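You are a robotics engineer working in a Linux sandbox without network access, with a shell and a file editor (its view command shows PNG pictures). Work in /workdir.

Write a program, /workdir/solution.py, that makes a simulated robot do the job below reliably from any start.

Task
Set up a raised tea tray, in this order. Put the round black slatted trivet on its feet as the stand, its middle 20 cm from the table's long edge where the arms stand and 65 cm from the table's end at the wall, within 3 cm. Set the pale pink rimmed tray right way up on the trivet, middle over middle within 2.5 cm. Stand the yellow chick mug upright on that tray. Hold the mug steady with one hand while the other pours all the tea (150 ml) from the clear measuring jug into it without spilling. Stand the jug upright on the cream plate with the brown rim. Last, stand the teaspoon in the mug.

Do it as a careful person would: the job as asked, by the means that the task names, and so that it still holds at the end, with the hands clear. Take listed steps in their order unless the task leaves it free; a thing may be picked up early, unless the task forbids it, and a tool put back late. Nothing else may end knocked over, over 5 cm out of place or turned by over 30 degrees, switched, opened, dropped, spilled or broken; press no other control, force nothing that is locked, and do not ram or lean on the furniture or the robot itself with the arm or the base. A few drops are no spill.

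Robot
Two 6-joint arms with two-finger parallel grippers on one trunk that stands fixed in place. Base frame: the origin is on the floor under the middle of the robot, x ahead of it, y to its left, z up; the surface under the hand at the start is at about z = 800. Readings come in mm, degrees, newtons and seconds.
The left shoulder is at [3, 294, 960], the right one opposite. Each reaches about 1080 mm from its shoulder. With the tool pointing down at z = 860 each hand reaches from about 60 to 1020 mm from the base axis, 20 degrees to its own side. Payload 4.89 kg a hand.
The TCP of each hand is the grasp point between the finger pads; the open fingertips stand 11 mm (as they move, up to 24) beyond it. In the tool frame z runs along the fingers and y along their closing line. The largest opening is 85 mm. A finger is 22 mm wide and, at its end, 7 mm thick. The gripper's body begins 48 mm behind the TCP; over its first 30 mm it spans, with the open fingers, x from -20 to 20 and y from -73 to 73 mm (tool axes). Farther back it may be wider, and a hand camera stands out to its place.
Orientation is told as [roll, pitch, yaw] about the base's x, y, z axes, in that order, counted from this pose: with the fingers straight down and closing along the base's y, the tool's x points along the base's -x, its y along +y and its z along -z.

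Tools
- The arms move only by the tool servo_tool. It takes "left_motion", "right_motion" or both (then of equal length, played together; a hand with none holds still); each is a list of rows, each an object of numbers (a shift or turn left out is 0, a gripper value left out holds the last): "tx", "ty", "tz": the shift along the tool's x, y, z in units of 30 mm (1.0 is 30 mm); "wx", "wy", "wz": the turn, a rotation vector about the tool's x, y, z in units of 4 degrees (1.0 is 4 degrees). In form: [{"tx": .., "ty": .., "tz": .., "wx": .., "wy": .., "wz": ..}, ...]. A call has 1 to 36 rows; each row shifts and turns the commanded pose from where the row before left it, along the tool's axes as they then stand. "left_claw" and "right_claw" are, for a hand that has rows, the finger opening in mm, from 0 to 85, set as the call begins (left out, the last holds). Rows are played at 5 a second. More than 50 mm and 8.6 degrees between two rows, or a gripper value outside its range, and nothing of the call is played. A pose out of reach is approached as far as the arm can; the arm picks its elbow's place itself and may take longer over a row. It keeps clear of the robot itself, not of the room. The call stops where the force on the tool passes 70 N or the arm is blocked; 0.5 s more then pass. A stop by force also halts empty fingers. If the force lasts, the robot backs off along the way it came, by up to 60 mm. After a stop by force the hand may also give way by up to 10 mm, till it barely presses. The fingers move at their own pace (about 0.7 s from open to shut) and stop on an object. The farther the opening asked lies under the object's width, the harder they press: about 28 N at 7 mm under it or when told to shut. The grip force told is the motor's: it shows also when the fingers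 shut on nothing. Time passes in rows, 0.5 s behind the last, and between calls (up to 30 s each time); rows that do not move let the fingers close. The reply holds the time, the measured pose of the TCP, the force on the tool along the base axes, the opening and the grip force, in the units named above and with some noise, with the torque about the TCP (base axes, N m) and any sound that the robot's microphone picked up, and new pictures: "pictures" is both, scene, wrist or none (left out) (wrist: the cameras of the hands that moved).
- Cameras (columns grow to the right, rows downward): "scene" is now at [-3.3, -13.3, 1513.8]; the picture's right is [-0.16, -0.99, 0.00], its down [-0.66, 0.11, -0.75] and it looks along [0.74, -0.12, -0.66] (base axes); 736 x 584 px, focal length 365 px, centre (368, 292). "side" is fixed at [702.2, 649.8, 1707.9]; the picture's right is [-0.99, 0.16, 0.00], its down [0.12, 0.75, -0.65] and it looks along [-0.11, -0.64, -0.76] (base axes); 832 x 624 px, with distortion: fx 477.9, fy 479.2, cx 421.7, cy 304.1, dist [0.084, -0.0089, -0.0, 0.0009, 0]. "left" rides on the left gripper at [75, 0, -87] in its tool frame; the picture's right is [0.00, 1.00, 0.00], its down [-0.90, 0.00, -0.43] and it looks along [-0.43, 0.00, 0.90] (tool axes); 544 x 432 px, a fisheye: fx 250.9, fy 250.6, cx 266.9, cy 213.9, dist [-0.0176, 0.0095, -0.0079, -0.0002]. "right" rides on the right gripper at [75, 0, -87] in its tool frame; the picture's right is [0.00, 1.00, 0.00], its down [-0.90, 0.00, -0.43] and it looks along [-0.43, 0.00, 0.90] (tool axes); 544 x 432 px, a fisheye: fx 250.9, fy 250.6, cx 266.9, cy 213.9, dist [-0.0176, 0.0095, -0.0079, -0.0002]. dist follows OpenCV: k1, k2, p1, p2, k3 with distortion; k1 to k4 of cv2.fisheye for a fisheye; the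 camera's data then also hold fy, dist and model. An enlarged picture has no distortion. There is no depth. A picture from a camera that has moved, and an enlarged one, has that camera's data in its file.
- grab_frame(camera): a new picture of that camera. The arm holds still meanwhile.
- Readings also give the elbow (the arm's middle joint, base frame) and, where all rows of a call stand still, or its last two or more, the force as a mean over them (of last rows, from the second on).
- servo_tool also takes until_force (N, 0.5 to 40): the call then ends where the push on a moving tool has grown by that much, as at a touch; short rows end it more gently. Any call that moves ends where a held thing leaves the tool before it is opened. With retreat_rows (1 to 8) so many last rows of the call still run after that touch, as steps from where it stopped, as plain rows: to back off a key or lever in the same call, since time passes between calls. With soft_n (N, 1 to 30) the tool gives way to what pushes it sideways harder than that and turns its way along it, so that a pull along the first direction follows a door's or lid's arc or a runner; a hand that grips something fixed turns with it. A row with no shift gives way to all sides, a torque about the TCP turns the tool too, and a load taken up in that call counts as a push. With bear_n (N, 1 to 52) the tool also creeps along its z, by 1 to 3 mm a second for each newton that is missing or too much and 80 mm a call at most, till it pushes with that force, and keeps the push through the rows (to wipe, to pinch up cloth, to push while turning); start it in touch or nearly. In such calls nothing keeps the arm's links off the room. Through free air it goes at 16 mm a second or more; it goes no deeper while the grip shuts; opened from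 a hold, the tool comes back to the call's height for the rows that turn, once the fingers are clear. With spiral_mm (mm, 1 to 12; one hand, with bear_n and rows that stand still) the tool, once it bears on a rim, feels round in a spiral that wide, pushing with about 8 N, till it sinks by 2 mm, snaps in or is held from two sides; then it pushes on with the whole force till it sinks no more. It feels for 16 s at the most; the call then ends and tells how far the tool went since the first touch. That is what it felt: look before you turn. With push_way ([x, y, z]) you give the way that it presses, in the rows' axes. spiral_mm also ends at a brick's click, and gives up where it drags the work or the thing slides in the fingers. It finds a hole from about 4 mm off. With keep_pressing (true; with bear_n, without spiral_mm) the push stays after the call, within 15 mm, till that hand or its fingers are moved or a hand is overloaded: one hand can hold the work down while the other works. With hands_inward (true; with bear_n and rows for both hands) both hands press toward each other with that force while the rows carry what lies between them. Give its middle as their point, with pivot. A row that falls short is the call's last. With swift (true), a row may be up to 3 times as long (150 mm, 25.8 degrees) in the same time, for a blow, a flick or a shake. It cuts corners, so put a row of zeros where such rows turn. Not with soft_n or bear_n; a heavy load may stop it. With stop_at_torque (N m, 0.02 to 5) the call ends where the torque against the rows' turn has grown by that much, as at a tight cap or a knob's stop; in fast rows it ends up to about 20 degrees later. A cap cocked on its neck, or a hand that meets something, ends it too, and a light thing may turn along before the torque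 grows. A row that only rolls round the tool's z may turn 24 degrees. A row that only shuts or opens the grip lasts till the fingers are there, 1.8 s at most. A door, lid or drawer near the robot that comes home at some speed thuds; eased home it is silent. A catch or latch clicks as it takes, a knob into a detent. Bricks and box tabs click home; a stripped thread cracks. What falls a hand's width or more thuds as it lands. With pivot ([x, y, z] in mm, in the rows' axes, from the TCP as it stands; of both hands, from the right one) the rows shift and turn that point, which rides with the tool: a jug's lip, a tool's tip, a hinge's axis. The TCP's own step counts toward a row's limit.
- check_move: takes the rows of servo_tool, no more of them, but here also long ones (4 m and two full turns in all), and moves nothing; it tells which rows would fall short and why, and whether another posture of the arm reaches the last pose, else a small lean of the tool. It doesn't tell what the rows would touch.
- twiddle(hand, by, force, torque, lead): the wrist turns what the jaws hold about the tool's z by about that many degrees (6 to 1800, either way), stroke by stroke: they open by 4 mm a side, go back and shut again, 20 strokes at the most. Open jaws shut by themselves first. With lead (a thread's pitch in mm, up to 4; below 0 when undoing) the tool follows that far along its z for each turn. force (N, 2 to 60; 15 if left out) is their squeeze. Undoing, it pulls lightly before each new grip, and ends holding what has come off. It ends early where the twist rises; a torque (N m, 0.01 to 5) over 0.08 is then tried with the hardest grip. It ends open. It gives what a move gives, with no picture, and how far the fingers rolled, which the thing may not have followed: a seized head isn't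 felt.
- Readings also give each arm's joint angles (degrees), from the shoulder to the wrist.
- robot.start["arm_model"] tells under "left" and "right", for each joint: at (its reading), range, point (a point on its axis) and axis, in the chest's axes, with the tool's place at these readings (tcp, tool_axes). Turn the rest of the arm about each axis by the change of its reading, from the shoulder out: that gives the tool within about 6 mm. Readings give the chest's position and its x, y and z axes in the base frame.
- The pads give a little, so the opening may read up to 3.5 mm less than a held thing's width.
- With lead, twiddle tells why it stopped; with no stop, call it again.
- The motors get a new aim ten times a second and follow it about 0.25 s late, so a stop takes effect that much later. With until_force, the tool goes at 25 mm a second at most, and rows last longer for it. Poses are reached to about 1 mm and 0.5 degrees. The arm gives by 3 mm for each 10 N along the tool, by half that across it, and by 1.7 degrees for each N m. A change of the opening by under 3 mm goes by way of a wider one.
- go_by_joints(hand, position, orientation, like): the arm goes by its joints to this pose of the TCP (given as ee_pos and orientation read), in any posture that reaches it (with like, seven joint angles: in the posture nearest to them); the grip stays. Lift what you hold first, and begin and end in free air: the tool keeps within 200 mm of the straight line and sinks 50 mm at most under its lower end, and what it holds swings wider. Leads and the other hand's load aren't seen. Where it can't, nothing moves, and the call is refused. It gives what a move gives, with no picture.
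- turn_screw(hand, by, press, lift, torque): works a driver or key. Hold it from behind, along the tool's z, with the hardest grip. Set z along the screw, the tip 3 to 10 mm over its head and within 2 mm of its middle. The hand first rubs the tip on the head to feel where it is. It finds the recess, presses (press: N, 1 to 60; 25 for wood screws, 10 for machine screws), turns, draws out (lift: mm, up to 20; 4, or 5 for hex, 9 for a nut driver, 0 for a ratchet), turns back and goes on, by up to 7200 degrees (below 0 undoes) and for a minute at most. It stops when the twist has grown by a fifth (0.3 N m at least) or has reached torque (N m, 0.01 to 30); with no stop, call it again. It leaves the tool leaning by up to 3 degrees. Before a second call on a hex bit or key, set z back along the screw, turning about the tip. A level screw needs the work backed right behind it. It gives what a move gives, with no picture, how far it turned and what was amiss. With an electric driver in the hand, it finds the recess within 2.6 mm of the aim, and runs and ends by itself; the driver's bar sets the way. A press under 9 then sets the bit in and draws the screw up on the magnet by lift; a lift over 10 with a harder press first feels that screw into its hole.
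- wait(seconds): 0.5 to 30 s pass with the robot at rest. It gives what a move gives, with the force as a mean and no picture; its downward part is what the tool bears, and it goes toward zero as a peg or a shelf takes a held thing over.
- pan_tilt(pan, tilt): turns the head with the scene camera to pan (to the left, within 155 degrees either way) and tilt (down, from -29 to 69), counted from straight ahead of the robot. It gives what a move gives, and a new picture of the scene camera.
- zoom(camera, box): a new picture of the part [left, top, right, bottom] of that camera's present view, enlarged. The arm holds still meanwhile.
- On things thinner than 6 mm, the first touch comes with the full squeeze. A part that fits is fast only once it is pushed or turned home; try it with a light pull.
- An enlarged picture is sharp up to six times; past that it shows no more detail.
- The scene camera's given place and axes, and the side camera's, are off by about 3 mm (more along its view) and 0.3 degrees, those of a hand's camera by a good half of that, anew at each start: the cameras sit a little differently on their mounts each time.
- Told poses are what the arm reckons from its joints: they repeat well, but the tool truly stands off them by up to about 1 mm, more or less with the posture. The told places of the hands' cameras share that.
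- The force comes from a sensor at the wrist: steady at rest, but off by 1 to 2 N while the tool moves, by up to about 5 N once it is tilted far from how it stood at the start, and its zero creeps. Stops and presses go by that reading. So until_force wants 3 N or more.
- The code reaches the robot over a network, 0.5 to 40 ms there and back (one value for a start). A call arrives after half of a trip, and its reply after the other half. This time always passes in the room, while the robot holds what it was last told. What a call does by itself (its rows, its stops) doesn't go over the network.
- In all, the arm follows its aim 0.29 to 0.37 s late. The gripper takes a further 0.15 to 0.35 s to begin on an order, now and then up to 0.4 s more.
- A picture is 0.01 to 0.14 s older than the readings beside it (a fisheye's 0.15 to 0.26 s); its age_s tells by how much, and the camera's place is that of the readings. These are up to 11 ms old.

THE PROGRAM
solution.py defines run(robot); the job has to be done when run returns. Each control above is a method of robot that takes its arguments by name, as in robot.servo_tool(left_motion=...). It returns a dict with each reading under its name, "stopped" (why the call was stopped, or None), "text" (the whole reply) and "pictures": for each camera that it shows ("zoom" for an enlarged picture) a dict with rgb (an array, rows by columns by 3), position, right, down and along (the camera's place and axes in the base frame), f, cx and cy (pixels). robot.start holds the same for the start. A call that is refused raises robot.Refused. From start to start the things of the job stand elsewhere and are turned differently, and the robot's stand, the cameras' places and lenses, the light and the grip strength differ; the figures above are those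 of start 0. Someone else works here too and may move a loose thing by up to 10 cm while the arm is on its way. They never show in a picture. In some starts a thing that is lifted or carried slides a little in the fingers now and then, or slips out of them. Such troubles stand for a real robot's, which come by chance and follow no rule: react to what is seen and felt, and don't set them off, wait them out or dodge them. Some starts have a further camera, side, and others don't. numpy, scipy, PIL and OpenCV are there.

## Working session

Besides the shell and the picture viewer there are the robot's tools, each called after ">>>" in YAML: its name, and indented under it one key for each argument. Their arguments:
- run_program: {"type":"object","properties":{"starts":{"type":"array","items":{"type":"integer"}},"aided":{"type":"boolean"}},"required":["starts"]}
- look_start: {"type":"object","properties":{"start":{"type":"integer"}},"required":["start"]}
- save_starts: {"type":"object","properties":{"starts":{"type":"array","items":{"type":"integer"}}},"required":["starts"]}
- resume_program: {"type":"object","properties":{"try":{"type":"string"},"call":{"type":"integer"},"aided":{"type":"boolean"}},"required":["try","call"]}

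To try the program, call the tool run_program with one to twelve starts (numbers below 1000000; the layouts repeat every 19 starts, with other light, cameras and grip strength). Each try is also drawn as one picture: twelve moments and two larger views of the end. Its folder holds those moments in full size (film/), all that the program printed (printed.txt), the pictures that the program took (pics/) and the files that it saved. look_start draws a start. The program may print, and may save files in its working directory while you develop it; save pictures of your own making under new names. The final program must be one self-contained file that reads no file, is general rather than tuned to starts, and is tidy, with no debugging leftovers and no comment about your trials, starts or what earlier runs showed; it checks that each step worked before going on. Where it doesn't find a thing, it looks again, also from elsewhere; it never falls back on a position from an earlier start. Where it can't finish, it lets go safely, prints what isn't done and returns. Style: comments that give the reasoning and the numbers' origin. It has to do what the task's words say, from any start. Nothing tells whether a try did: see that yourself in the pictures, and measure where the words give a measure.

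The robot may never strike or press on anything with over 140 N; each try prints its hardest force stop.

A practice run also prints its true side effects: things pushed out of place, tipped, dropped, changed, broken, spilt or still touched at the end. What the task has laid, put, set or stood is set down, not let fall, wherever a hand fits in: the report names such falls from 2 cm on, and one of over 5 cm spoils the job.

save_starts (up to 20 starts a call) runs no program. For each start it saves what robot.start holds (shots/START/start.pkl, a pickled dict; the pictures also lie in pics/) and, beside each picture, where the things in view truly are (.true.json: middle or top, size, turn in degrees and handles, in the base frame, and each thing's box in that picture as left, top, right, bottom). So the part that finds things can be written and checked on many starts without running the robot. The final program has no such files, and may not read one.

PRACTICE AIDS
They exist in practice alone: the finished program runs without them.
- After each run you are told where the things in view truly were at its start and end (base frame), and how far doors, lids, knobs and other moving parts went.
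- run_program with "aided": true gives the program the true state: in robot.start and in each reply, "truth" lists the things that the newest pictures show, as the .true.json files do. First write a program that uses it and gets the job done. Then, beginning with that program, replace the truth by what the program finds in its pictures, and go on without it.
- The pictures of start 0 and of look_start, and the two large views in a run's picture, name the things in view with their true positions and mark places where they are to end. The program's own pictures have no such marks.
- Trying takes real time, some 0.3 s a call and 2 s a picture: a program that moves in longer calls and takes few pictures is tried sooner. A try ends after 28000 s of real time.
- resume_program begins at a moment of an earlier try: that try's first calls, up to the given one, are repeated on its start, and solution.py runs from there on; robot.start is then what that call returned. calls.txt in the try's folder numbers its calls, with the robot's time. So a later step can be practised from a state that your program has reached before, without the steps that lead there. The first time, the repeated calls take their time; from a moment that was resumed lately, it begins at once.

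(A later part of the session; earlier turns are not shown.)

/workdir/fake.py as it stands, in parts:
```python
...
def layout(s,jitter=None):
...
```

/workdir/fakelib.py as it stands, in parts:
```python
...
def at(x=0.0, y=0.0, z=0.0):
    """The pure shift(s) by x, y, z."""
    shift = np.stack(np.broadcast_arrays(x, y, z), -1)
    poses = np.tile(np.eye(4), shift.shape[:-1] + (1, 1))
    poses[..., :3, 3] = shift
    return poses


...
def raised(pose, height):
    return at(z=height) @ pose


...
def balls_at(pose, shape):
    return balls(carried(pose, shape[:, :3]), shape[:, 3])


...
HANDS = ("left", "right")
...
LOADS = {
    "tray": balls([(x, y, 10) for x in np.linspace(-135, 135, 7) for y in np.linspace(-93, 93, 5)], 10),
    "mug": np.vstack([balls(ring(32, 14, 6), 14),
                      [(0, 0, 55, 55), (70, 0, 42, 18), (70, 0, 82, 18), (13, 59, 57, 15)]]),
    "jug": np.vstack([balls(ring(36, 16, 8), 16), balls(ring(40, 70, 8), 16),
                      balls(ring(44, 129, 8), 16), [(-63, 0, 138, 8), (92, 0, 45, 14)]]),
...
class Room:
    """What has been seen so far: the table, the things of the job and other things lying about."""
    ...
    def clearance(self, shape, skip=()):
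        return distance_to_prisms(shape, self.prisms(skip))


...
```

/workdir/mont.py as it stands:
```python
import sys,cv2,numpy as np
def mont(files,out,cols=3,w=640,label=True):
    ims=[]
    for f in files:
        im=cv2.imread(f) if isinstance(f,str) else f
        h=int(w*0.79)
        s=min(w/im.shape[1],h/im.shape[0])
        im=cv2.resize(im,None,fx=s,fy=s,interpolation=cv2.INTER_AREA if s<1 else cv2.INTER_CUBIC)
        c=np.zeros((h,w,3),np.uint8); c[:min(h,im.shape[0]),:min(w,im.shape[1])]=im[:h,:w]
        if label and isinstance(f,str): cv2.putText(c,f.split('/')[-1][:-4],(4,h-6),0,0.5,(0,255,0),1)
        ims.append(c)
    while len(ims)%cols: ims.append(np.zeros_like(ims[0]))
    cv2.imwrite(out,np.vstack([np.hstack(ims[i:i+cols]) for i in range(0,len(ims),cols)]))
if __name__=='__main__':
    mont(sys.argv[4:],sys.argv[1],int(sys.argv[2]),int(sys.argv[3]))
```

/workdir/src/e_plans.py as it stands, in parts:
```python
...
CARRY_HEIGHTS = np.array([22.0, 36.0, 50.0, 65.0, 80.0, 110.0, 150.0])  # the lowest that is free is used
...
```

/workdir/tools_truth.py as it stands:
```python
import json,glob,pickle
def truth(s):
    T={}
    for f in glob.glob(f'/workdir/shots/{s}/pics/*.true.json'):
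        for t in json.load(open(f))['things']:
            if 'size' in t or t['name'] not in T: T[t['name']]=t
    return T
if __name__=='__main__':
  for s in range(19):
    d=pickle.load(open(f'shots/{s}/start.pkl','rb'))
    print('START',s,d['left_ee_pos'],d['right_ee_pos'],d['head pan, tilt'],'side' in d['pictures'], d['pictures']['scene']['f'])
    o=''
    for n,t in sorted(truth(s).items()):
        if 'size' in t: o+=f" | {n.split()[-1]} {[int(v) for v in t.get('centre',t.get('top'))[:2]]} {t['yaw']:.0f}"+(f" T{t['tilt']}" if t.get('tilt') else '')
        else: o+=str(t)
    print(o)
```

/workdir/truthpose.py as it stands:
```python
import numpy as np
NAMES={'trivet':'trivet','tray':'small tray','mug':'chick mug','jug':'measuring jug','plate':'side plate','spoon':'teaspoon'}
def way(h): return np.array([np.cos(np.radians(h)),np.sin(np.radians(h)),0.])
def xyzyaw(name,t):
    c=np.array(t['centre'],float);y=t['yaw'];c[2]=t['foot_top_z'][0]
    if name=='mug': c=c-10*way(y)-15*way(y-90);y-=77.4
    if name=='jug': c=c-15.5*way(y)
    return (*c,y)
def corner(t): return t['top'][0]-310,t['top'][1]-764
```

>>> run_program:
  starts: [1,3,6,8,9,12,16,4]
  aided: true

```text
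start 1: the program ran to its end; ended at 367 s after 134 calls; force stops 0; side effects: none; picture: runs/014_start1/film.png
truly, at the start (base frame, mm): trivet middle [717.0, 206.0, 809.0], turned -125.0 degrees; back table top [790.0, 134.0, 800.0], turned 90.0 degrees; small tray middle [596.0, -394.0, 810.0], turned 90.0 degrees; chick mug middle [873.0, -420.0, 857.0], turned 73.0 degrees; measuring jug middle [965.0, -85.0, 872.0], turned -4.0 degrees; side plate middle [1000.0, 235.0, 809.0], turned -86.0 degrees; teaspoon middle [972.0, -255.0, 807.0], turned -112.0 degrees
truly, at the end (base frame, mm): trivet middle [681.0, 21.0, 809.0], turned -124.0 degrees; back table top [790.0, 134.0, 800.0], turned 90.0 degrees; small tray middle [682.0, 20.0, 828.0], turned 90.0 degrees; chick mug middle [694.0, 8.0, 878.0], turned -20.0 degrees; measuring jug middle [1002.0, 245.0, 877.0], turned 91.0 degrees; side plate middle [1000.0, 235.0, 809.0], turned -86.0 degrees; teaspoon middle [679.0, 37.0, 892.0], turned -45.0 degrees; kitchen roll middle [550.0, 810.0, 915.0], turned 90.0 degrees; skimmer middle [690.0, 600.0, 809.0], turned 90.0 degrees
truly, parts that move: thermometer button slides from 0 (shut) to 2 (open) mm: -0 at the start, -0 to -0 on the way, -0 at the end; lamp head turns from -30 (shut) to 50 (open) degrees: -0.4 at the start, -0.4 to -0.4 on the way, -0.4 at the end; lamp button slides from 0 (shut) to 2 (open) mm: -0 at the start, -0 to -0 on the way, -0 at the end
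calls 134 clock 367.2 cpu 5.5

start 3: the program ran to its end; ended at 322 s after 118 calls; force stops 0; side effects: none; picture: runs/014_start3/film.png
truly, at the start (base frame, mm): trivet middle [550.0, 286.0, 809.0], turned 178.0 degrees; back table top [740.0, 134.0, 800.0], turned 90.0 degrees; small tray middle [503.0, -284.0, 810.0], turned 90.0 degrees; chick mug middle [801.0, -560.0, 857.0], turned 58.0 degrees; measuring jug middle [832.0, 52.0, 872.0], turned 107.0 degrees; side plate middle [904.0, 445.0, 809.0], turned -28.0 degrees; teaspoon middle [844.0, -128.0, 807.0], turned 27.0 degrees
truly, at the end (base frame, mm): trivet middle [630.0, 20.0, 809.0], turned 178.0 degrees; back table top [740.0, 134.0, 800.0], turned 90.0 degrees; small tray middle [632.0, 21.0, 828.0], turned 90.0 degrees; chick mug middle [631.0, 11.0, 878.0], turned -34.0 degrees; measuring jug middle [895.0, 464.0, 877.0], turned 121.0 degrees; side plate middle [904.0, 445.0, 809.0], turned -28.0 degrees; teaspoon middle [640.0, 16.0, 892.0], turned 120.0 degrees; skimmer middle [640.0, 600.0, 809.0], turned 90.0 degrees; kitchen roll middle [500.0, 810.0, 915.0], turned 90.0 degrees
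truly, parts that move: lamp head turns from -30 (shut) to 50 (open) degrees: -0.4 at the start, -0.4 to -0.4 on the way, -0.4 at the end; lamp button slides from 0 (shut) to 2 (open) mm: -0 at the start, -0 to -0 on the way, -0 at the end; thermometer button slides from 0 (shut) to 2 (open) mm: -0 at the start, -0 to -0 on the way, -0 at the end
calls 118 clock 321.8 cpu 4.9

start 6: the program ran to its end; ended at 318 s after 120 calls; force stops 0; side effects: none; picture: runs/014_start6/film.png
truly, at the start (base frame, mm): trivet middle [279.0, 219.0, 809.0], turned -176.0 degrees; back table top [490.0, 184.0, 800.0], turned 90.0 degrees; small tray middle [336.0, -183.0, 810.0], turned 90.0 degrees; chick mug middle [502.0, -510.0, 857.0], turned 132.0 degrees; measuring jug middle [619.0, 87.0, 872.0], turned -125.0 degrees; side plate middle [587.0, 329.0, 809.0], turned 130.0 degrees; teaspoon middle [655.0, -298.0, 807.0], turned -124.0 degrees; lamp head middle [703.0, -402.0, 1135.0], turned to -0.4 degrees (shut -30.0, open 50.0)
truly, at the end (base frame, mm): trivet middle [379.0, 71.0, 809.0], turned -178.0 degrees; back table top [490.0, 184.0, 800.0], turned 90.0 degrees; small tray middle [315.0, 255.0, 820.0], turned 114.0 degrees; chick mug middle [389.0, 52.0, 875.0], turned -16.0 degrees; measuring jug middle [581.0, 340.0, 877.0], turned 121.0 degrees; side plate middle [587.0, 329.0, 809.0], turned 130.0 degrees; teaspoon middle [377.0, 82.0, 888.0], turned -73.0 degrees; skimmer middle [390.0, 650.0, 809.0], turned 90.0 degrees; lamp head middle [703.0, -402.0, 1135.0], turned to -0.4 degrees (shut -30.0, open 50.0); tongs middle [495.0, 715.0, 815.0], turned 93.0 degrees
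truly, parts that move: lamp head turns from -30 (shut) to 50 (open) degrees: -0.4 at the start, -0.4 to -0.4 on the way, -0.4 at the end; lamp button slides from 0 (shut) to 2 (open) mm: -0 at the start, -0 to -0 on the way, -0 at the end; thermometer button slides from 0 (shut) to 2 (open) mm: -0 at the start, -0 to -0 on the way, -0 at the end
calls 120 clock 317.7 cpu 5.2

start 8: the program ran to its end; ended at 373 s after 135 calls; force stops 0; side effects: none; picture: runs/014_start8/film.png
truly, at the start (base frame, mm): trivet middle [595.0, 264.0, 809.0], turned -91.0 degrees; back table top [790.0, 134.0, 800.0], turned 90.0 degrees; small tray middle [580.0, -257.0, 810.0], turned 90.0 degrees; chick mug middle [715.0, -544.0, 857.0], turned -135.0 degrees; measuring jug middle [939.0, -129.0, 872.0], turned 21.0 degrees; side plate middle [812.0, 259.0, 809.0], turned 175.0 degrees; teaspoon middle [829.0, -369.0, 807.0], turned 145.0 degrees
truly, at the end (base frame, mm): trivet middle [680.0, 20.0, 809.0], turned -90.0 degrees; back table top [790.0, 134.0, 800.0], turned 90.0 degrees; small tray middle [683.0, 20.0, 828.0], turned 90.0 degrees; chick mug middle [692.0, 3.0, 878.0], turned 2.0 degrees; measuring jug middle [818.0, 268.0, 877.0], turned 75.0 degrees; side plate middle [812.0, 259.0, 809.0], turned 175.0 degrees; teaspoon middle [698.0, 11.0, 893.0], turned 159.0 degrees; kitchen roll middle [550.0, 810.0, 915.0], turned 90.0 degrees; skimmer middle [690.0, 600.0, 809.0], turned 90.0 degrees
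truly, parts that move: lamp head turns from -30 (shut) to 50 (open) degrees: -0.4 at the start, -0.4 to -0.4 on the way, -0.4 at the end; lamp button slides from 0 (shut) to 2 (open) mm: -0 at the start, -0 to -0 on the way, -0 at the end; thermometer button slides from 0 (shut) to 2 (open) mm: -0 at the start, -0 to -0 on the way, -0 at the end
calls 135 clock 372.9 cpu 5.6

start 9: the program ran to its end; ended at 273 s after 101 calls; force stops 0; side effects: none; picture: runs/014_start9/film.png
truly, at the start (base frame, mm): trivet middle [657.0, 91.0, 809.0], turned 82.0 degrees; back table top [740.0, 134.0, 800.0], turned 90.0 degrees; small tray middle [535.0, -295.0, 810.0], turned 90.0 degrees; chick mug middle [828.0, -500.0, 857.0], turned -58.0 degrees; measuring jug middle [868.0, 57.0, 872.0], turned 88.0 degrees; side plate middle [884.0, 390.0, 809.0], turned 66.0 degrees; teaspoon middle [904.0, -261.0, 807.0], turned 21.0 degrees
truly, at the end (base frame, mm): trivet middle [630.0, 21.0, 809.0], turned 83.0 degrees; back table top [740.0, 134.0, 800.0], turned 90.0 degrees; small tray middle [633.0, 21.0, 828.0], turned 90.0 degrees; chick mug middle [633.0, 3.0, 878.0], turned -6.0 degrees; measuring jug middle [879.0, 398.0, 877.0], turned 102.0 degrees; side plate middle [884.0, 390.0, 809.0], turned 66.0 degrees; teaspoon middle [635.0, 4.0, 893.0], turned 125.0 degrees; skimmer middle [640.0, 600.0, 809.0], turned 90.0 degrees; kitchen roll middle [500.0, 810.0, 915.0], turned 90.0 degrees
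truly, parts that move: thermometer button slides from 0 (shut) to 2 (open) mm: -0 at the start, -0 to -0 on the way, -0 at the end; lamp head turns from -30 (shut) to 50 (open) degrees: -0.4 at the start, -0.4 to -0.4 on the way, -0.4 at the end; lamp button slides from 0 (shut) to 2 (open) mm: -0 at the start, -0 to -0 on the way, -0 at the end
calls 101 clock 272.6 cpu 2.6

start 12: the program ran to its end; ended at 383 s after 144 calls; force stops 0; side effects: none; picture: runs/014_start12/film.png
truly, at the start (base frame, mm): trivet middle [518.0, 154.0, 809.0], turned -80.0 degrees; back table top [740.0, 134.0, 800.0], turned 90.0 degrees; small tray middle [712.0, -259.0, 810.0], turned 90.0 degrees; chick mug middle [957.0, -369.0, 857.0], turned -14.0 degrees; measuring jug middle [887.0, -7.0, 872.0], turned -20.0 degrees; side plate middle [856.0, 269.0, 809.0], turned 24.0 degrees; teaspoon middle [957.0, -161.0, 807.0], turned 156.0 degrees; lamp head middle [952.0, -452.0, 1135.0], turned to -0.4 degrees (shut -30.0, open 50.0)
truly, at the end (base frame, mm): trivet middle [630.0, 20.0, 809.0], turned -81.0 degrees; back table top [740.0, 134.0, 800.0], turned 90.0 degrees; small tray middle [631.0, 21.0, 828.0], turned 90.0 degrees; chick mug middle [635.0, 9.0, 878.0], turned -17.0 degrees; measuring jug middle [863.0, 278.0, 877.0], turned 74.0 degrees; side plate middle [856.0, 269.0, 809.0], turned 24.0 degrees; teaspoon middle [646.0, 27.0, 892.0], turned -177.0 degrees; skimmer middle [640.0, 600.0, 809.0], turned 90.0 degrees; kitchen roll middle [500.0, 810.0, 915.0], turned 90.0 degrees
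truly, parts that move: lamp head turns from -30 (shut) to 50 (open) degrees: -0.4 at the start, -0.4 to -0.4 on the way, -0.4 at the end; lamp button slides from 0 (shut) to 2 (open) mm: -0 at the start, -0 to -0 on the way, -0 at the end; thermometer button slides from 0 (shut) to 2 (open) mm: -0 at the start, -0 to -0 on the way, -0 at the end
Trying to set the tray on the trivet: the tray is not between the fingers (gap 0.0 mm).
calls 144 clock 382.6 cpu 6.1

start 16: the program ran to its end; ended at 363 s after 135 calls; force stops 0; side effects: none; picture: runs/014_start16/film.png
truly, at the start (base frame, mm): trivet middle [694.0, 277.0, 809.0], turned -176.0 degrees; back table top [790.0, 134.0, 800.0], turned 90.0 degrees; small tray middle [600.0, -284.0, 810.0], turned 90.0 degrees; chick mug middle [886.0, -494.0, 857.0], turned -120.0 degrees; measuring jug middle [918.0, -191.0, 872.0], turned 85.0 degrees; side plate middle [936.0, 372.0, 809.0], turned 42.0 degrees; teaspoon middle [747.0, -324.0, 807.0], turned 77.0 degrees
truly, at the end (base frame, mm): trivet middle [680.0, 19.0, 809.0], turned -177.0 degrees; back table top [790.0, 134.0, 800.0], turned 90.0 degrees; small tray middle [681.0, 19.0, 828.0], turned 90.0 degrees; chick mug middle [693.0, 2.0, 878.0], turned -4.0 degrees; measuring jug middle [938.0, 382.0, 877.0], turned 90.0 degrees; side plate middle [936.0, 372.0, 809.0], turned 42.0 degrees; teaspoon middle [695.0, 6.0, 892.0], turned 132.0 degrees; kitchen roll middle [550.0, 810.0, 915.0], turned 90.0 degrees; skimmer middle [690.0, 600.0, 809.0], turned 90.0 degrees
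truly, parts that move: thermometer button slides from 0 (shut) to 2 (open) mm: -0 at the start, -0 to -0 on the way, -0 at the end; lamp head turns from -30 (shut) to 50 (open) degrees: -0.4 at the start, -0.4 to -0.4 on the way, -0.4 at the end; lamp button slides from 0 (shut) to 2 (open) mm: -0 at the start, -0 to -0 on the way, -0 at the end
calls 135 clock 362.6 cpu 5.1

start 4: the program ran to its end; ended at 342 s after 129 calls; force stops 0; side effects: none; picture: runs/014_start4/film.png
truly, at the start (base frame, mm): trivet middle [600.0, 300.0, 809.0], turned 90.0 degrees; back table top [740.0, 184.0, 800.0], turned 90.0 degrees; small tray middle [593.0, -242.0, 810.0], turned 90.0 degrees; chick mug middle [768.0, -499.0, 857.0], turned 1.0 degrees; measuring jug middle [843.0, 56.0, 872.0], turned -23.0 degrees; side plate middle [842.0, 342.0, 809.0], turned -148.0 degrees; teaspoon middle [832.0, -280.0, 807.0], turned -95.0 degrees; lamp head middle [953.0, -402.0, 1135.0], turned to -0.4 degrees (shut -30.0, open 50.0)
truly, at the end (base frame, mm): trivet middle [630.0, 72.0, 809.0], turned 92.0 degrees; back table top [740.0, 184.0, 800.0], turned 90.0 degrees; small tray middle [630.0, 72.0, 828.0], turned 90.0 degrees; chick mug middle [626.0, 61.0, 878.0], turned -25.0 degrees; measuring jug middle [847.0, 357.0, 877.0], turned 75.0 degrees; side plate middle [842.0, 342.0, 809.0], turned -148.0 degrees; teaspoon middle [628.0, 95.0, 892.0], turned -105.0 degrees; skimmer middle [640.0, 650.0, 809.0], turned 90.0 degrees
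truly, parts that move: lamp head turns from -30 (shut) to 50 (open) degrees: -0.4 at the start, -0.4 to -0.4 on the way, -0.4 at the end; thermometer button slides from 0 (shut) to 2 (open) mm: -0 at the start, -0 to -0 on the way, -0 at the end; lamp button slides from 0 (shut) to 2 (open) mm: -0 at the start, -0 to -0 on the way, -0 at the end
calls 129 clock 341.8 cpu 5.9
```

```bash
cd /workdir; sed -n '/^ 1[6-9] /,/^ 50 /p' runs/014_start6/log.txt | cut -c1-190; echo; sed -n '/^ 17 /,/^ 36 /p' runs/014_start12/log.txt | cut -c1-190
```

```text
 16   32.8 trivet>inspect>travel l n7 [421.3, 46.6, 993.1] [0.2, 15.4, -30.0] F[0.0, -0.5, -0.3] M[0.05, 0.01, -0.01] gap 85.2 0.0
 17   32.8 trivet>inspect>measure
 18   35.5 tray>inspect>travel r n10 [385.0, -182.9, 1035.9] [-0.2, 15.5, -0.2] F[-0.2, -0.4, 0.1] M[0.05, -0.03, -0.01] gap 85.2 0.0
 19   35.5 tray>inspect>measure
 20   38.4 tray>move>park>travel r n10 [299.3, -351.0, 1270.3] [0.1, 0.0, 0.0] F[0.1, 0.3, 0.3] M[-0.04, 0.04, 0.01] gap 85.2 0.0
 21   41.5 tray>move>take>close_on>travel l n12 [213.3, -181.8, 897.6] [14.9, 0.2, -90.0] F[0.2, -0.4, 0.1] M[0.11, 0.03, 0.04] gap 85.2 0.0
 22   41.5 tray>move>take>close_on>confirm>measure
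 23   44.2 tray>move>take>close_on l n6 [213.4, -181.8, 897.6] [14.9, 0.2, -90.0] F[-0.3, 0.3, 0.2] M[-0.01, -0.04, 0.01] gap 21.6 0.1
 24   45.9 tray>move>take>close_on>go l n5 [221.3, -181.3, 868.0] [14.9, 0.2, -90.0] F[0.2, -0.3, 0.3] M[0.05, 0.04, 0.01] gap 21.6 0.1
 25   49.2 tray>move>take>close_on>feel>go l n13 [231.4, -181.2, 830.0] [14.9, 0.2, -90.0] F[0.6, 0.5, 0.3] M[-0.04, 0.07, 0.0] gap 21.6 0.1
 26   52.1 tray>move>take>close_on>set_fingers l n8 [231.3, -181.2, 830.1] [14.9, 0.1, -90.0] F[-0.7, -0.8, 0.6] M[0.18, -0.03, 0.12] gap 3.2 26.6
        small tray ([335.0, -183.0, 810.0], 90.0, 0, [800.0, 820.0])
 27   56.6 tray>move>set_down>carry l n19 [274.5, 72.8, 860.1] [15.1, 0.1, -90.0] F[0.4, 0.5, -0.4] M[-0.06, 0.08, -0.01] gap 3.2 26.9
        small tray ([378.0, 71.0, 834.0], 90.0, 4, [817.0, 850.0])
 28   58.4 tray>move>set_down>feel>go l n8 [274.7, 72.4, 848.3] [15.2, 0.1, -89.9] F[0.0, -0.3, 0.7] M[0.05, -0.03, 0.0] gap 3.2 26.8 STOP stopped in row 7 (left hand): touch
        small tray ([379.0, 71.0, 828.0], 90.0, 0, [818.0, 838.0])
 29   61.1 tray>move>set_down>let_go>set_fingers l n8 [274.7, 72.5, 848.3] [15.2, 0.1, -89.9] F[-0.3, -0.4, 0.8] M[0.1, 0.0, 0.04] gap 22.0 0.1
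 30   63.2 tray>move>set_down>let_go>go l n7 [256.5, 72.9, 916.0] [15.2, 0.1, -89.9] F[-0.1, 0.1, -0.8] M[0.03, -0.08, -0.01] gap 22.0 0.1
 31   67.1 tray>inspect>travel r n16 [427.2, 71.8, 1053.4] [-0.1, 15.7, 0.0] F[-0.1, -1.0, 0.3] M[0.15, -0.01, -0.02] gap 85.2 0.0
 32   67.1 tray>inspect>measure
 33   71.3 mug>inspect>travel r n17 [496.3, -460.0, 997.0] [-0.2, 27.4, 89.9] F[-0.4, 0.0, -0.1] M[-0.04, 0.0, 0.07] gap 85.2 0.0
 34   71.3 mug>inspect>measure
 35   75.8 mug>move>park>travel l n18 [302.7, 450.4, 1268.7] [-0.3, 0.0, -0.2] F[0.4, -0.6, 0.1] M[0.1, 0.06, 0.01] gap 85.2 0.1
 36   77.3 mug>move>take>close_on>travel r n4 [463.3, -471.5, 964.3] [0.1, 39.8, 84.6] F[0.7, -0.3, 0.3] M[0.0, 0.12, -0.02] gap 85.2 0.0
 37   77.3 mug>move>take>close_on>confirm>measure
 38   80.0 mug>move>take>close_on r n6 [463.0, -471.6, 964.1] [0.2, 40.0, 84.7] F[0.3, -0.8, 0.2] M[0.05, 0.07, 0.01] gap 36.4 0.1
 39   81.7 mug>move>take>close_on>go r n5 [461.2, -491.2, 941.4] [0.3, 40.0, 84.8] F[0.4, -0.2, -0.5] M[-0.1, 0.11, 0.0] gap 36.4 0.0
 40   85.0 mug>move>take>close_on>feel>go r n13 [458.7, -516.2, 910.7] [0.2, 39.9, 84.7] F[0.1, -0.2, -0.1] M[-0.06, 0.06, 0.05] gap 36.4 0.0
 41   87.6 mug>move>take>close_on>set_fingers r n8 [458.8, -516.2, 910.8] [-0.1, 39.8, 84.5] F[0.9, -1.0, 0.7] M[0.09, 0.0, -0.02] gap 9.6 30.2
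        chick mug ([499.0, -506.0, 857.0], 137.0, 0, [800.0, 914.0])
 42   92.2 mug>move>set_down>carry r n19 [440.2, -207.3, 933.5] [0.3, 40.3, 12.4] F[0.3, -2.4, -3.5] M[0.36, 0.09, -0.2] gap 9.2 31.2
        chick mug ([462.0, -240.0, 877.0], 65.0, 3, [815.0, 939.0])
 43   96.6 mug>move>set_down>carry r n19 [417.9, 76.5, 944.2] [0.1, 39.8, -69.9] F[0.2, -1.7, -2.5] M[0.13, -0.2, -0.05] gap 9.2 31.0
        small tray ([318.0, 249.0, 820.0], 114.0, 4, [799.0, 842.0])
        chick mug ([388.0, 51.0, 888.0], -17.0, 3, [826.0, 950.0])
 44   98.5 mug>move>set_down>feel>go r n8 [418.3, 77.2, 932.8] [0.1, 39.8, -69.9] F[0.3, -1.0, -3.1] M[0.11, -0.21, -0.04] gap 9.2 30.8 STOP stopped in row 6 (right hand): touch
        small tray ([315.0, 255.0, 820.0], 114.0, 4, [799.0, 841.0])
        chick mug ([388.0, 51.0, 877.0], -17.0, 3, [815.0, 938.0])
 45  101.2 mug>move>set_down>let_go>set_fingers r n8 [417.8, 77.3, 933.1] [0.1, 39.8, -69.9] F[0.0, -0.9, 1.0] M[0.06, -0.09, -0.04] gap 36.4 0.1
        chick mug ([391.0, 52.0, 875.0], -18.0, 0, [818.0, 932.0])
 46  103.2 mug>move>set_down>let_go>go r n7 [433.0, 34.7, 986.3] [0.1, 39.8, -69.9] F[-0.2, -0.7, 0.7] M[0.05, -0.1, -0.05] gap 36.4 0.1
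 47  105.2 mug>inspect>travel r n6 [402.7, 27.1, 1030.8] [-0.1, 15.7, -60.0] F[-0.3, 0.2, 0.4] M[-0.03, -0.05, -0.01] gap 85.2 0.1
 48  105.2 mug>inspect>measure
 49  109.2 pour>inspect>travel l n16 [588.4, 277.3, 992.5] [-0.3, 15.3, -90.4] F[0.0, -0.3, -0.2] M[0.04, -0.04, 0.02] gap 85.2 0.1
 50  109.2 pour>inspect>measure

 17   34.2 trivet>inspect>measure
 18   38.2 tray>inspect>travel r n16 [736.4, -301.0, 1036.0] [-0.1, 15.6, -59.9] F[0.8, -0.3, -1.0] M[0.11, 0.12, 0.07] gap 85.2 0.0
 19   38.2 tray>inspect>measure
 20   42.2 tray>move>park>travel r n16 [300.4, -350.1, 1269.7] [-0.1, 0.2, -0.1] F[1.7, -1.1, -0.4] M[0.16, 0.25, 0.0] gap 85.2 0.0
 21   44.7 tray>move>take>close_on>travel l n9 [591.9, -259.4, 897.6] [14.9, 0.0, -90.1] F[0.1, 0.7, -1.0] M[-0.12, -0.03, -0.03] gap 85.2 0.1
 22   44.7 tray>move>take>close_on>confirm>measure
 23   47.1 tray>move>take>close_on l n6 [592.0, -259.2, 897.4] [14.8, -0.1, -90.1] F[0.3, 1.4, -1.1] M[-0.22, 0.01, -0.06] gap 22.5 0.1
 24   48.8 tray>move>take>close_on>go l n5 [599.7, -259.2, 868.8] [14.8, -0.1, -90.1] F[0.2, 0.9, -1.1] M[-0.14, -0.02, -0.04] gap 22.5 0.1
        small tray ([760.0, -332.0, 810.0], 91.0, 0, [800.0, 820.0])
 25   52.1 tray>move>take>close_on>feel>go l n13 [610.2, -259.8, 830.5] [14.8, -0.1, -90.1] F[-0.1, 1.0, -0.9] M[-0.17, -0.05, -0.06] gap 22.5 0.0
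 26   54.9 tray>move>take>close_on>set_fingers l n8 [610.2, -259.8, 830.5] [14.8, -0.1, -90.1] F[-0.6, 1.3, -0.9] M[-0.22, -0.13, -0.08] gap 0.0 16.1
 27   57.8 recover>let_go>set_fingers l n8 [610.2, -259.8, 830.5] [14.8, -0.1, -90.1] F[-0.2, 1.5, -1.3] M[-0.25, -0.08, -0.08] gap 22.0 0.1
 28   59.9 recover>let_go>go l n7 [591.9, -259.2, 897.8] [14.9, -0.1, -90.1] F[0.7, 0.5, -1.2] M[-0.1, 0.06, -0.04] gap 22.0 0.0
 29   66.3 recover>clear_view>park>travel l n29 [301.3, 449.1, 1269.1] [-0.2, 0.0, -0.1] F[0.6, -0.2, 0.0] M[0.03, 0.1, -0.01] gap 84.8 0.1
 30   70.2 tray>inspect>travel r n16 [712.8, -209.7, 1036.0] [0.1, 15.5, 89.8] F[-0.2, -0.9, 0.6] M[0.13, -0.04, 0.03] gap 85.2 0.1
 31   70.2 tray>inspect>measure
 32   72.6 tray>move>take>close_on>travel r n8 [639.0, -333.6, 898.4] [-15.2, -0.1, 91.0] F[0.3, -0.9, 0.4] M[0.12, 0.07, 0.03] gap 85.2 0.1
 33   72.6 tray>move>take>close_on>confirm>measure
 34   75.3 tray>move>take>close_on r n6 [639.1, -333.5, 898.3] [-15.2, -0.1, 91.0] F[0.9, -1.2, 0.3] M[0.16, 0.14, 0.05] gap 21.5 0.2
 35   77.0 tray>move>take>close_on>go r n5 [646.9, -333.9, 869.1] [-15.2, -0.1, 91.0] F[0.2, -1.1, -1.2] M[0.13, -0.02, 0.04] gap 21.5 0.1
 36   80.3 tray>move>take>close_on>feel>go r n13 [657.0, -334.1, 830.6] [-15.2, -0.1, 91.0] F[0.7, -2.3, -1.3] M[0.3, 0.05, 0.1] gap 21.5 0.1
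```

View /workdir/runs/014_start6/film.png

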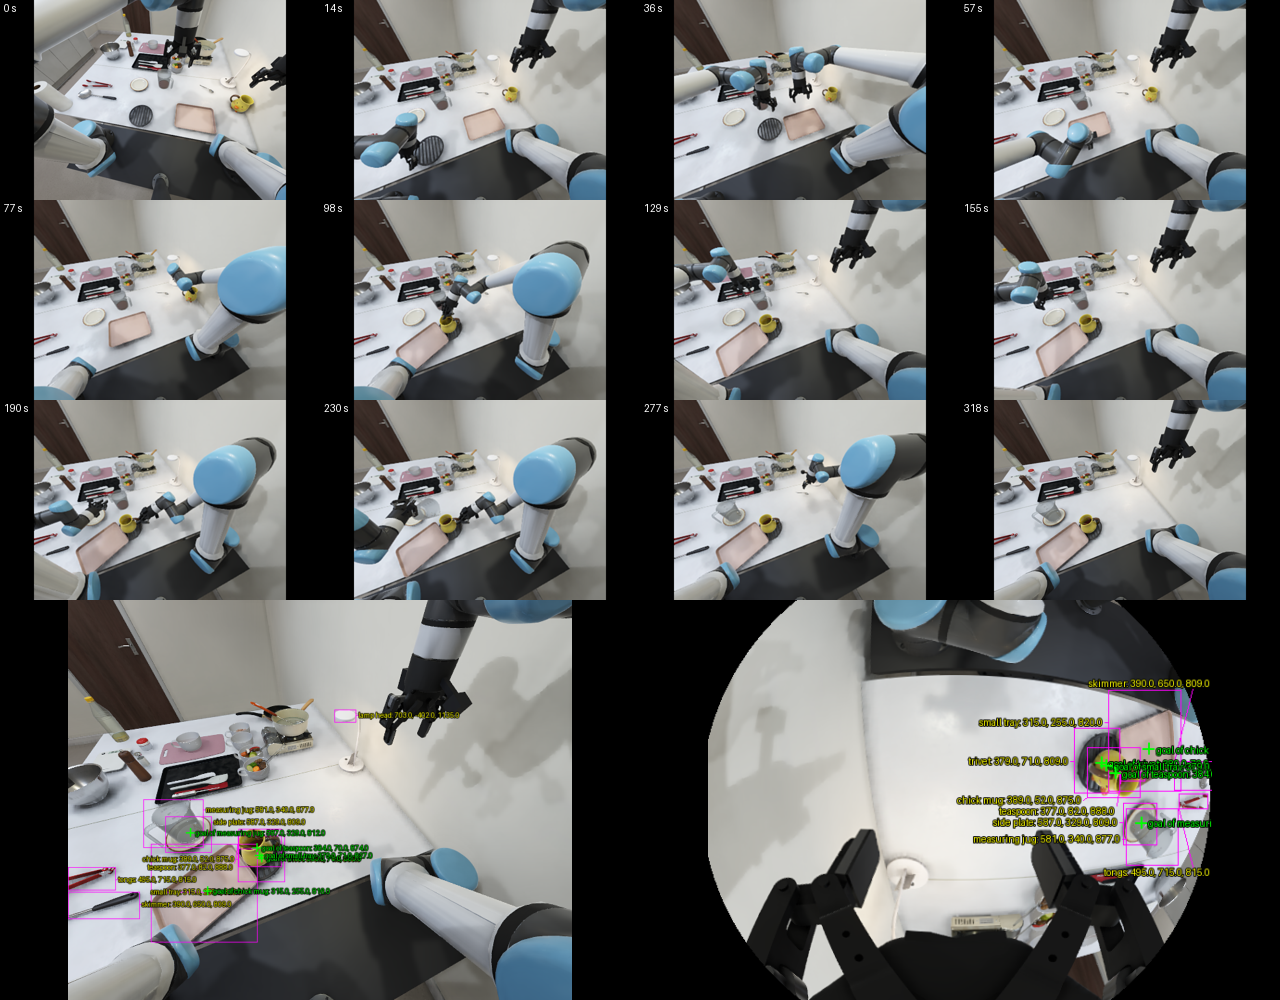

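```bash
cd /workdir; cat > data.py <<'EOF'
import glob,pickle,cv2,numpy as np
import truthpose as tp
def load(f):
    d=pickle.load(open(f,'rb'));d['pic']['rgb']=cv2.imdecode(d['pic']['rgb'],1)[:,:,::-1].copy();d['file']=f
    d['T']={t['name']:t for t in d['truth'] or []}
    return d
def files(pat='runs/*'): return sorted(glob.glob('/workdir/'+pat+'/p[0-9]*.pkl'))
EOF
python3 - <<'EOF'
from fake import *
c,th=layout(6);room=Room();room.corner=at(*c,800.);room.things=th
print('room of the mug at its start in layout 6:',room.clearance(balls_at(raised(th['mug'],CARRY_HEIGHTS),LOADS['mug']),('mug',)).round(1))
from data import *
from mont import mont
for s,out in((1,'a'),(9,'b')):
    ims=[]
    for f in files(f'runs/014_start{s}'):
        d=load(f)
        if d['cam'] in HANDS:
            im=d['pic']['rgb'][:,:,::-1].copy();cv2.putText(im,f[-13:-4]+' '+' '.join(d['note'][:2]),(5,425),0,.6,(0,255,0),1);ims.append(im)
    mont(ims[:20],f'view/hand_{out}.png',5,390)
EOF
```

```text
room of the mug at its start in layout 6: [-2.5 -2.5 -2.5 -2.5 -2.5 -2.5 -2.5]
```

View /workdir/view/hand_a.png

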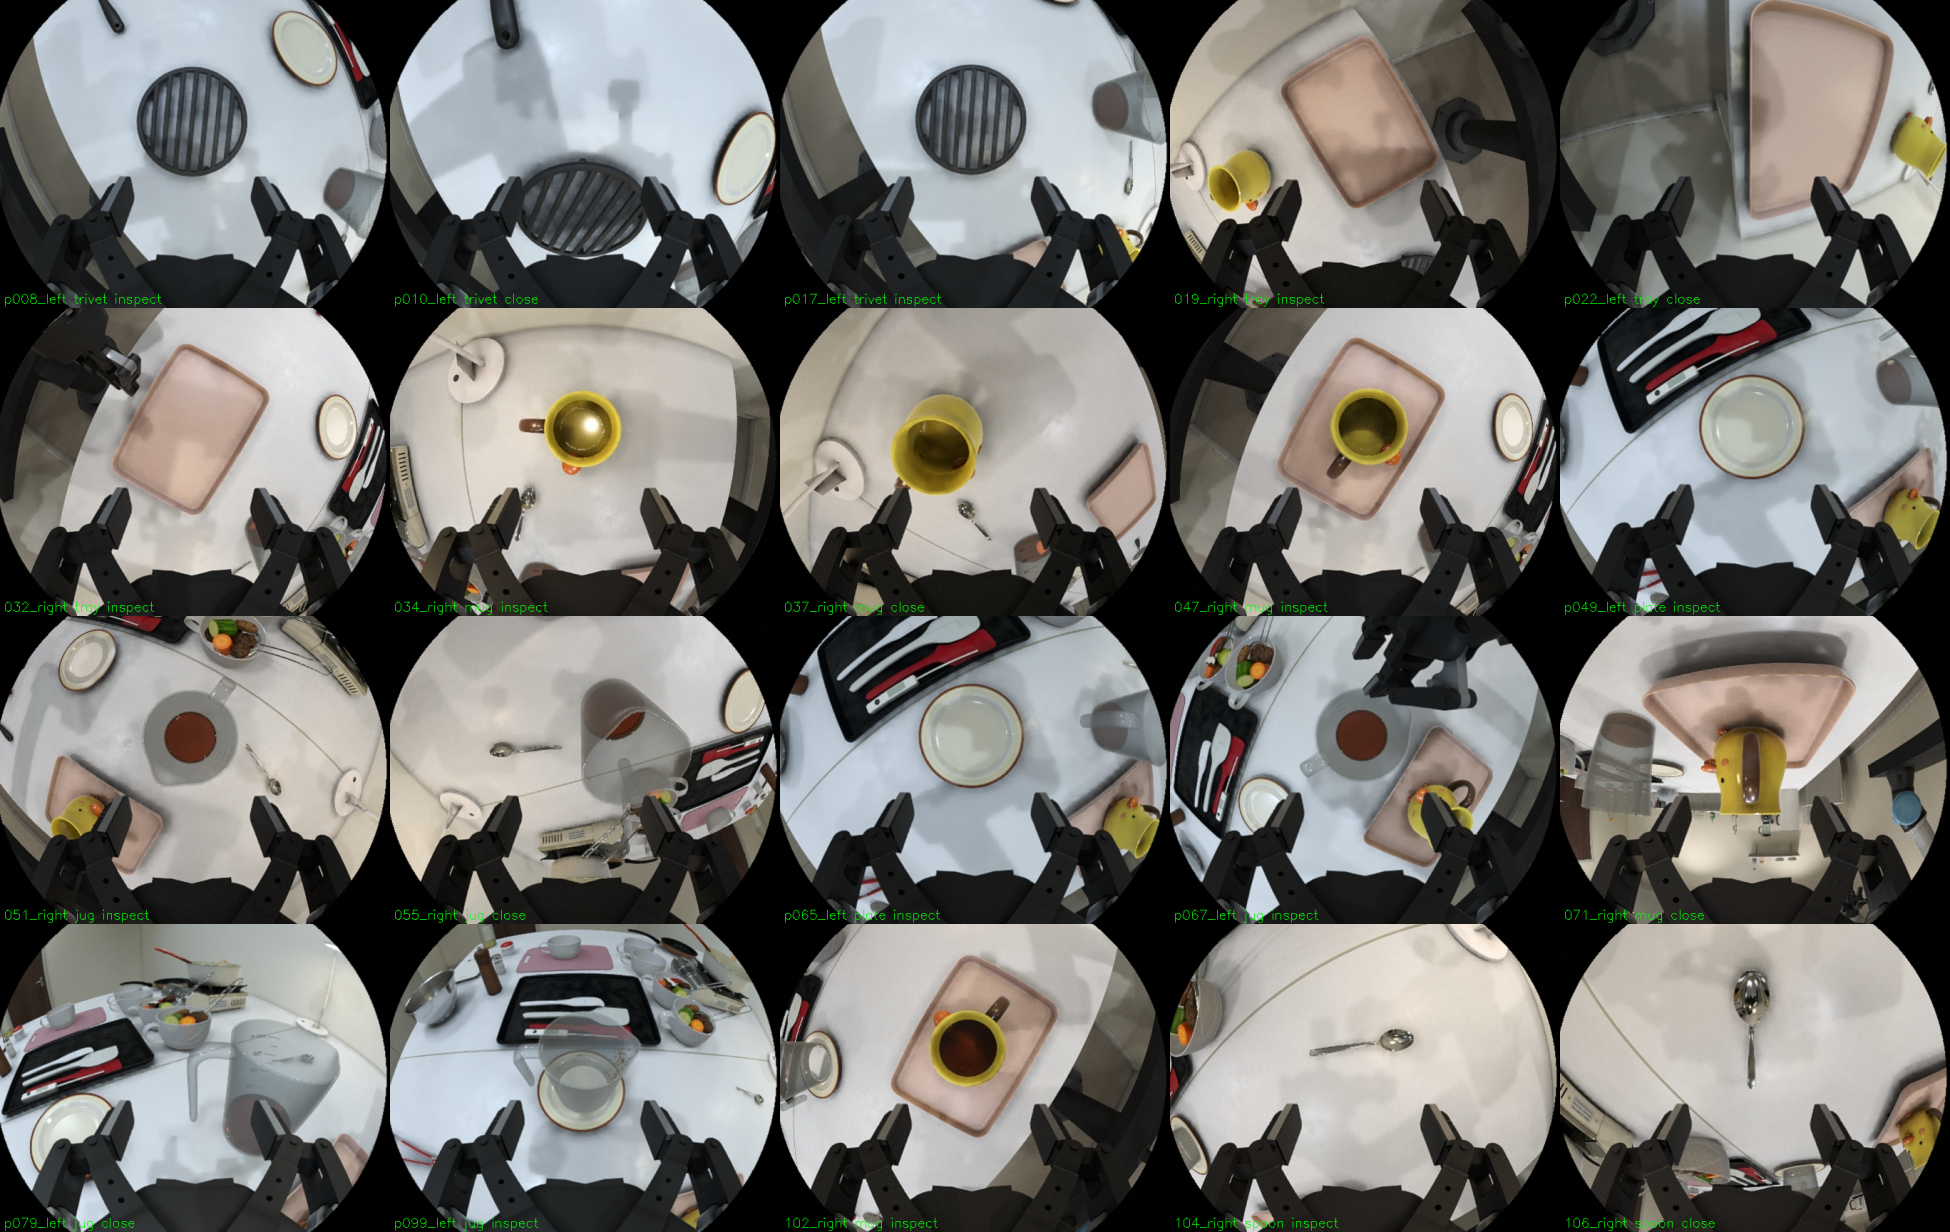

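View /workdir/view/hand_b.png

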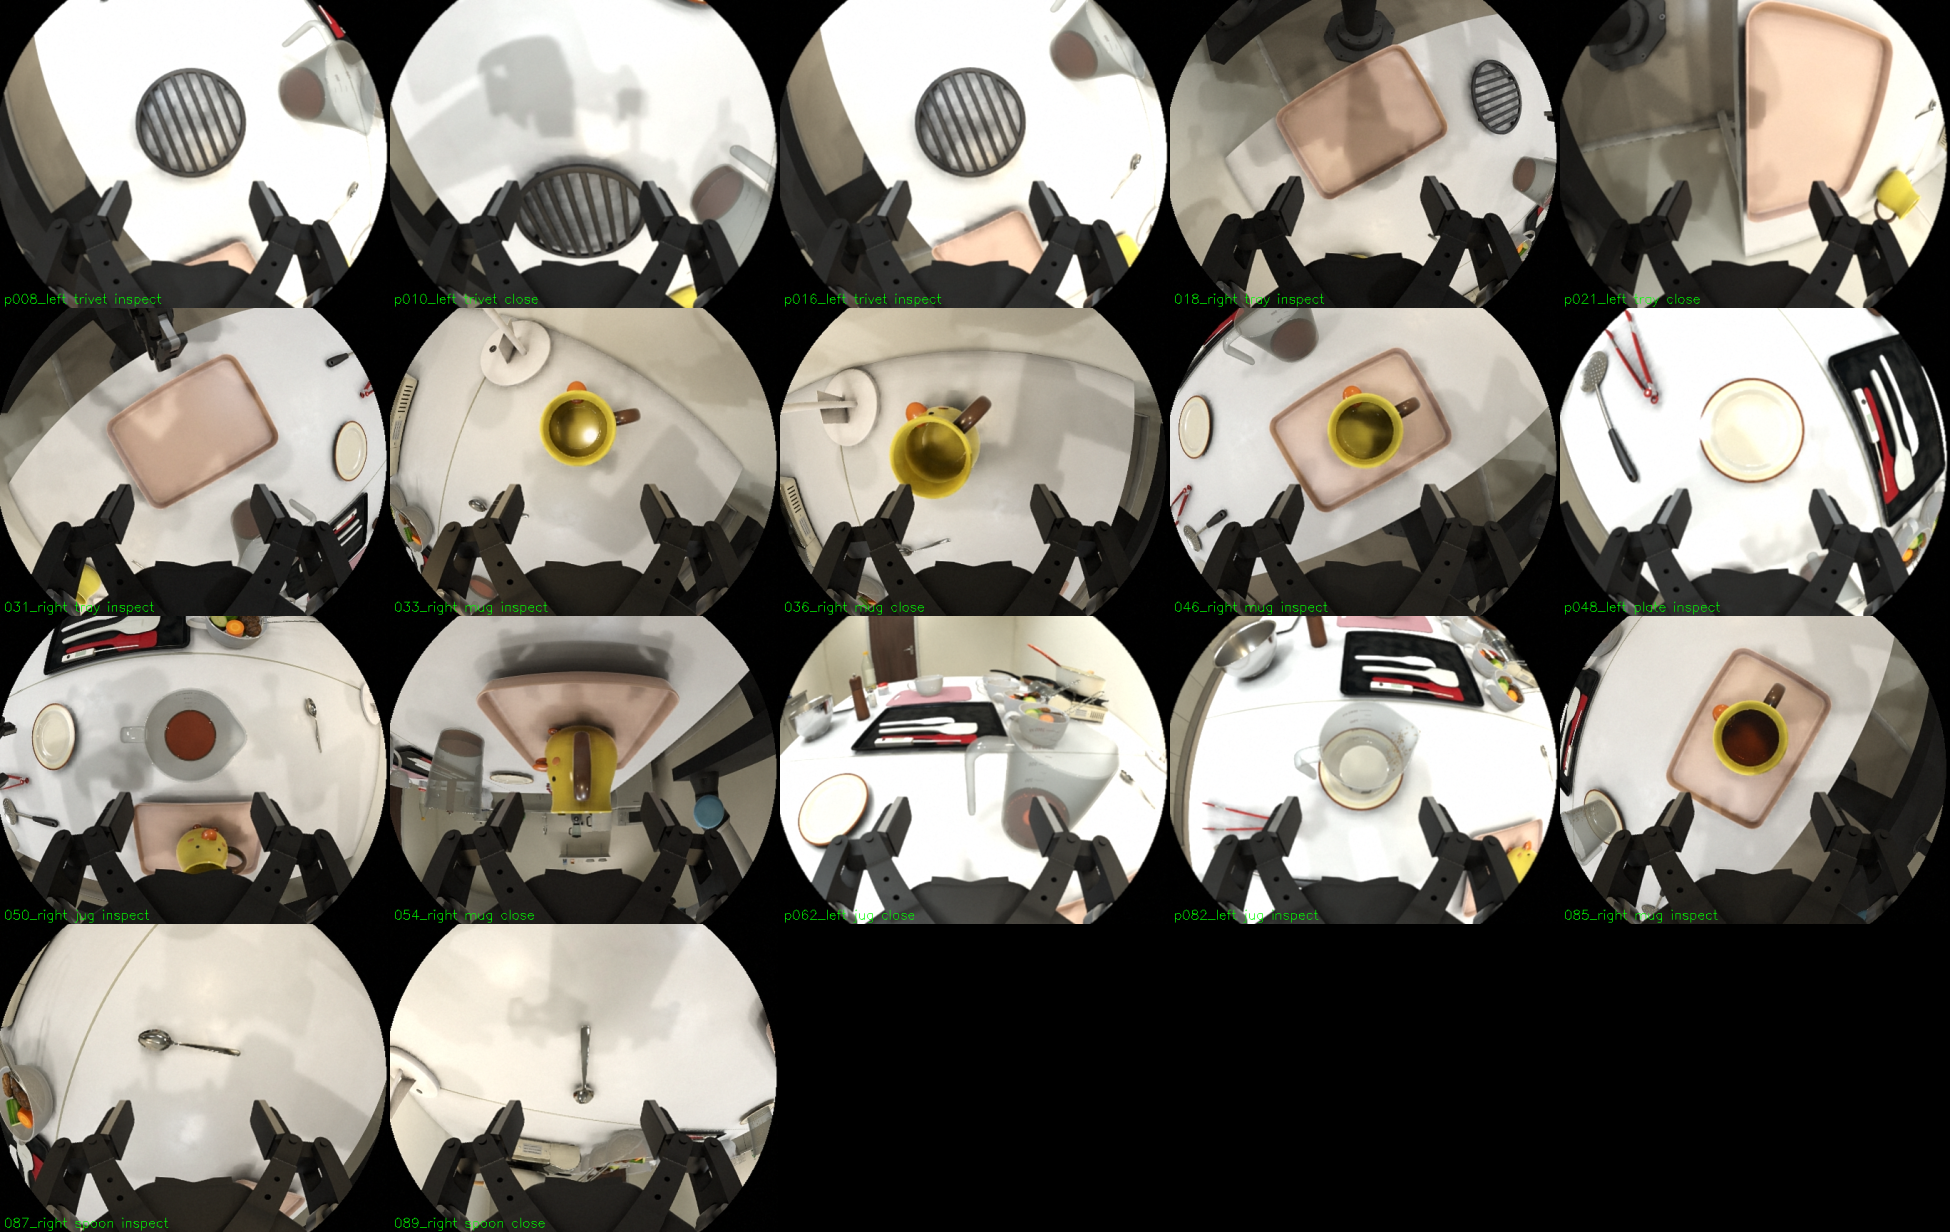

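```bash
cd /workdir; python3 - <<'EOF'
from data import *
from mont import mont
ims=[]
for s in (1,6,8,12):
    for f in files(f'runs/014_start{s}')[:4]:
        d=load(f); ims.append(d['pic']['rgb'][:,:,::-1].copy()); print(f,d['pic']['rgb'].shape,d['args'],round(d['pic']['f']))
mont(ims,'view/scn.png',4,490)
EOF
```

```text
/workdir/runs/014_start1/p003_scene.pkl (584, 736, 3) {'pan': -20, 'tilt': 48} 320
/workdir/runs/014_start1/p004_zoom.pkl (584, 736, 3) {'camera': 'scene', 'box': [392, 207, 541, 325]} 1578
/workdir/runs/014_start1/p005_zoom.pkl (584, 736, 3) {'camera': 'scene', 'box': [256, 154, 490, 339]} 1005
/workdir/runs/014_start1/p006_zoom.pkl (584, 736, 3) {'camera': 'scene', 'box': [83, 194, 320, 381]} 992
/workdir/runs/014_start6/p003_scene.pkl (584, 736, 3) {'pan': -20, 'tilt': 48} 284
/workdir/runs/014_start6/p004_zoom.pkl (584, 736, 3) {'camera': 'scene', 'box': [419, 278, 574, 401]} 1351
/workdir/runs/014_start6/p005_zoom.pkl (584, 736, 3) {'camera': 'scene', 'box': [263, 213, 519, 416]} 818
/workdir/runs/014_start6/p006_zoom.pkl (584, 736, 3) {'camera': 'scene', 'box': [75, 270, 327, 470]} 831
/workdir/runs/014_start8/p003_scene.pkl (584, 736, 3) {'pan': -20, 'tilt': 48} 281
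/workdir/runs/014_start8/p004_zoom.pkl (584, 736, 3) {'camera': 'scene', 'box': [389, 217, 520, 321]} 1580
/workdir/runs/014_start8/p005_zoom.pkl (584, 736, 3) {'camera': 'scene', 'box': [269, 171, 475, 334]} 1005
/workdir/runs/014_start8/p006_zoom.pkl (584, 736, 3) {'camera': 'scene', 'box': [117, 205, 325, 371]} 990
/workdir/runs/014_start12/p003_scene.pkl (584, 736, 3) {'pan': -20, 'tilt': 48} 346
/workdir/runs/014_start12/p004_zoom.pkl (584, 736, 3) {'camera': 'scene', 'box': [402, 210, 567, 341]} 1543
/workdir/runs/014_start12/p005_zoom.pkl (584, 736, 3) {'camera': 'scene', 'box': [248, 150, 510, 357]} 972
/workdir/runs/014_start12/p006_zoom.pkl (584, 736, 3) {'camera': 'scene', 'box': [55, 195, 320, 405]} 961
```

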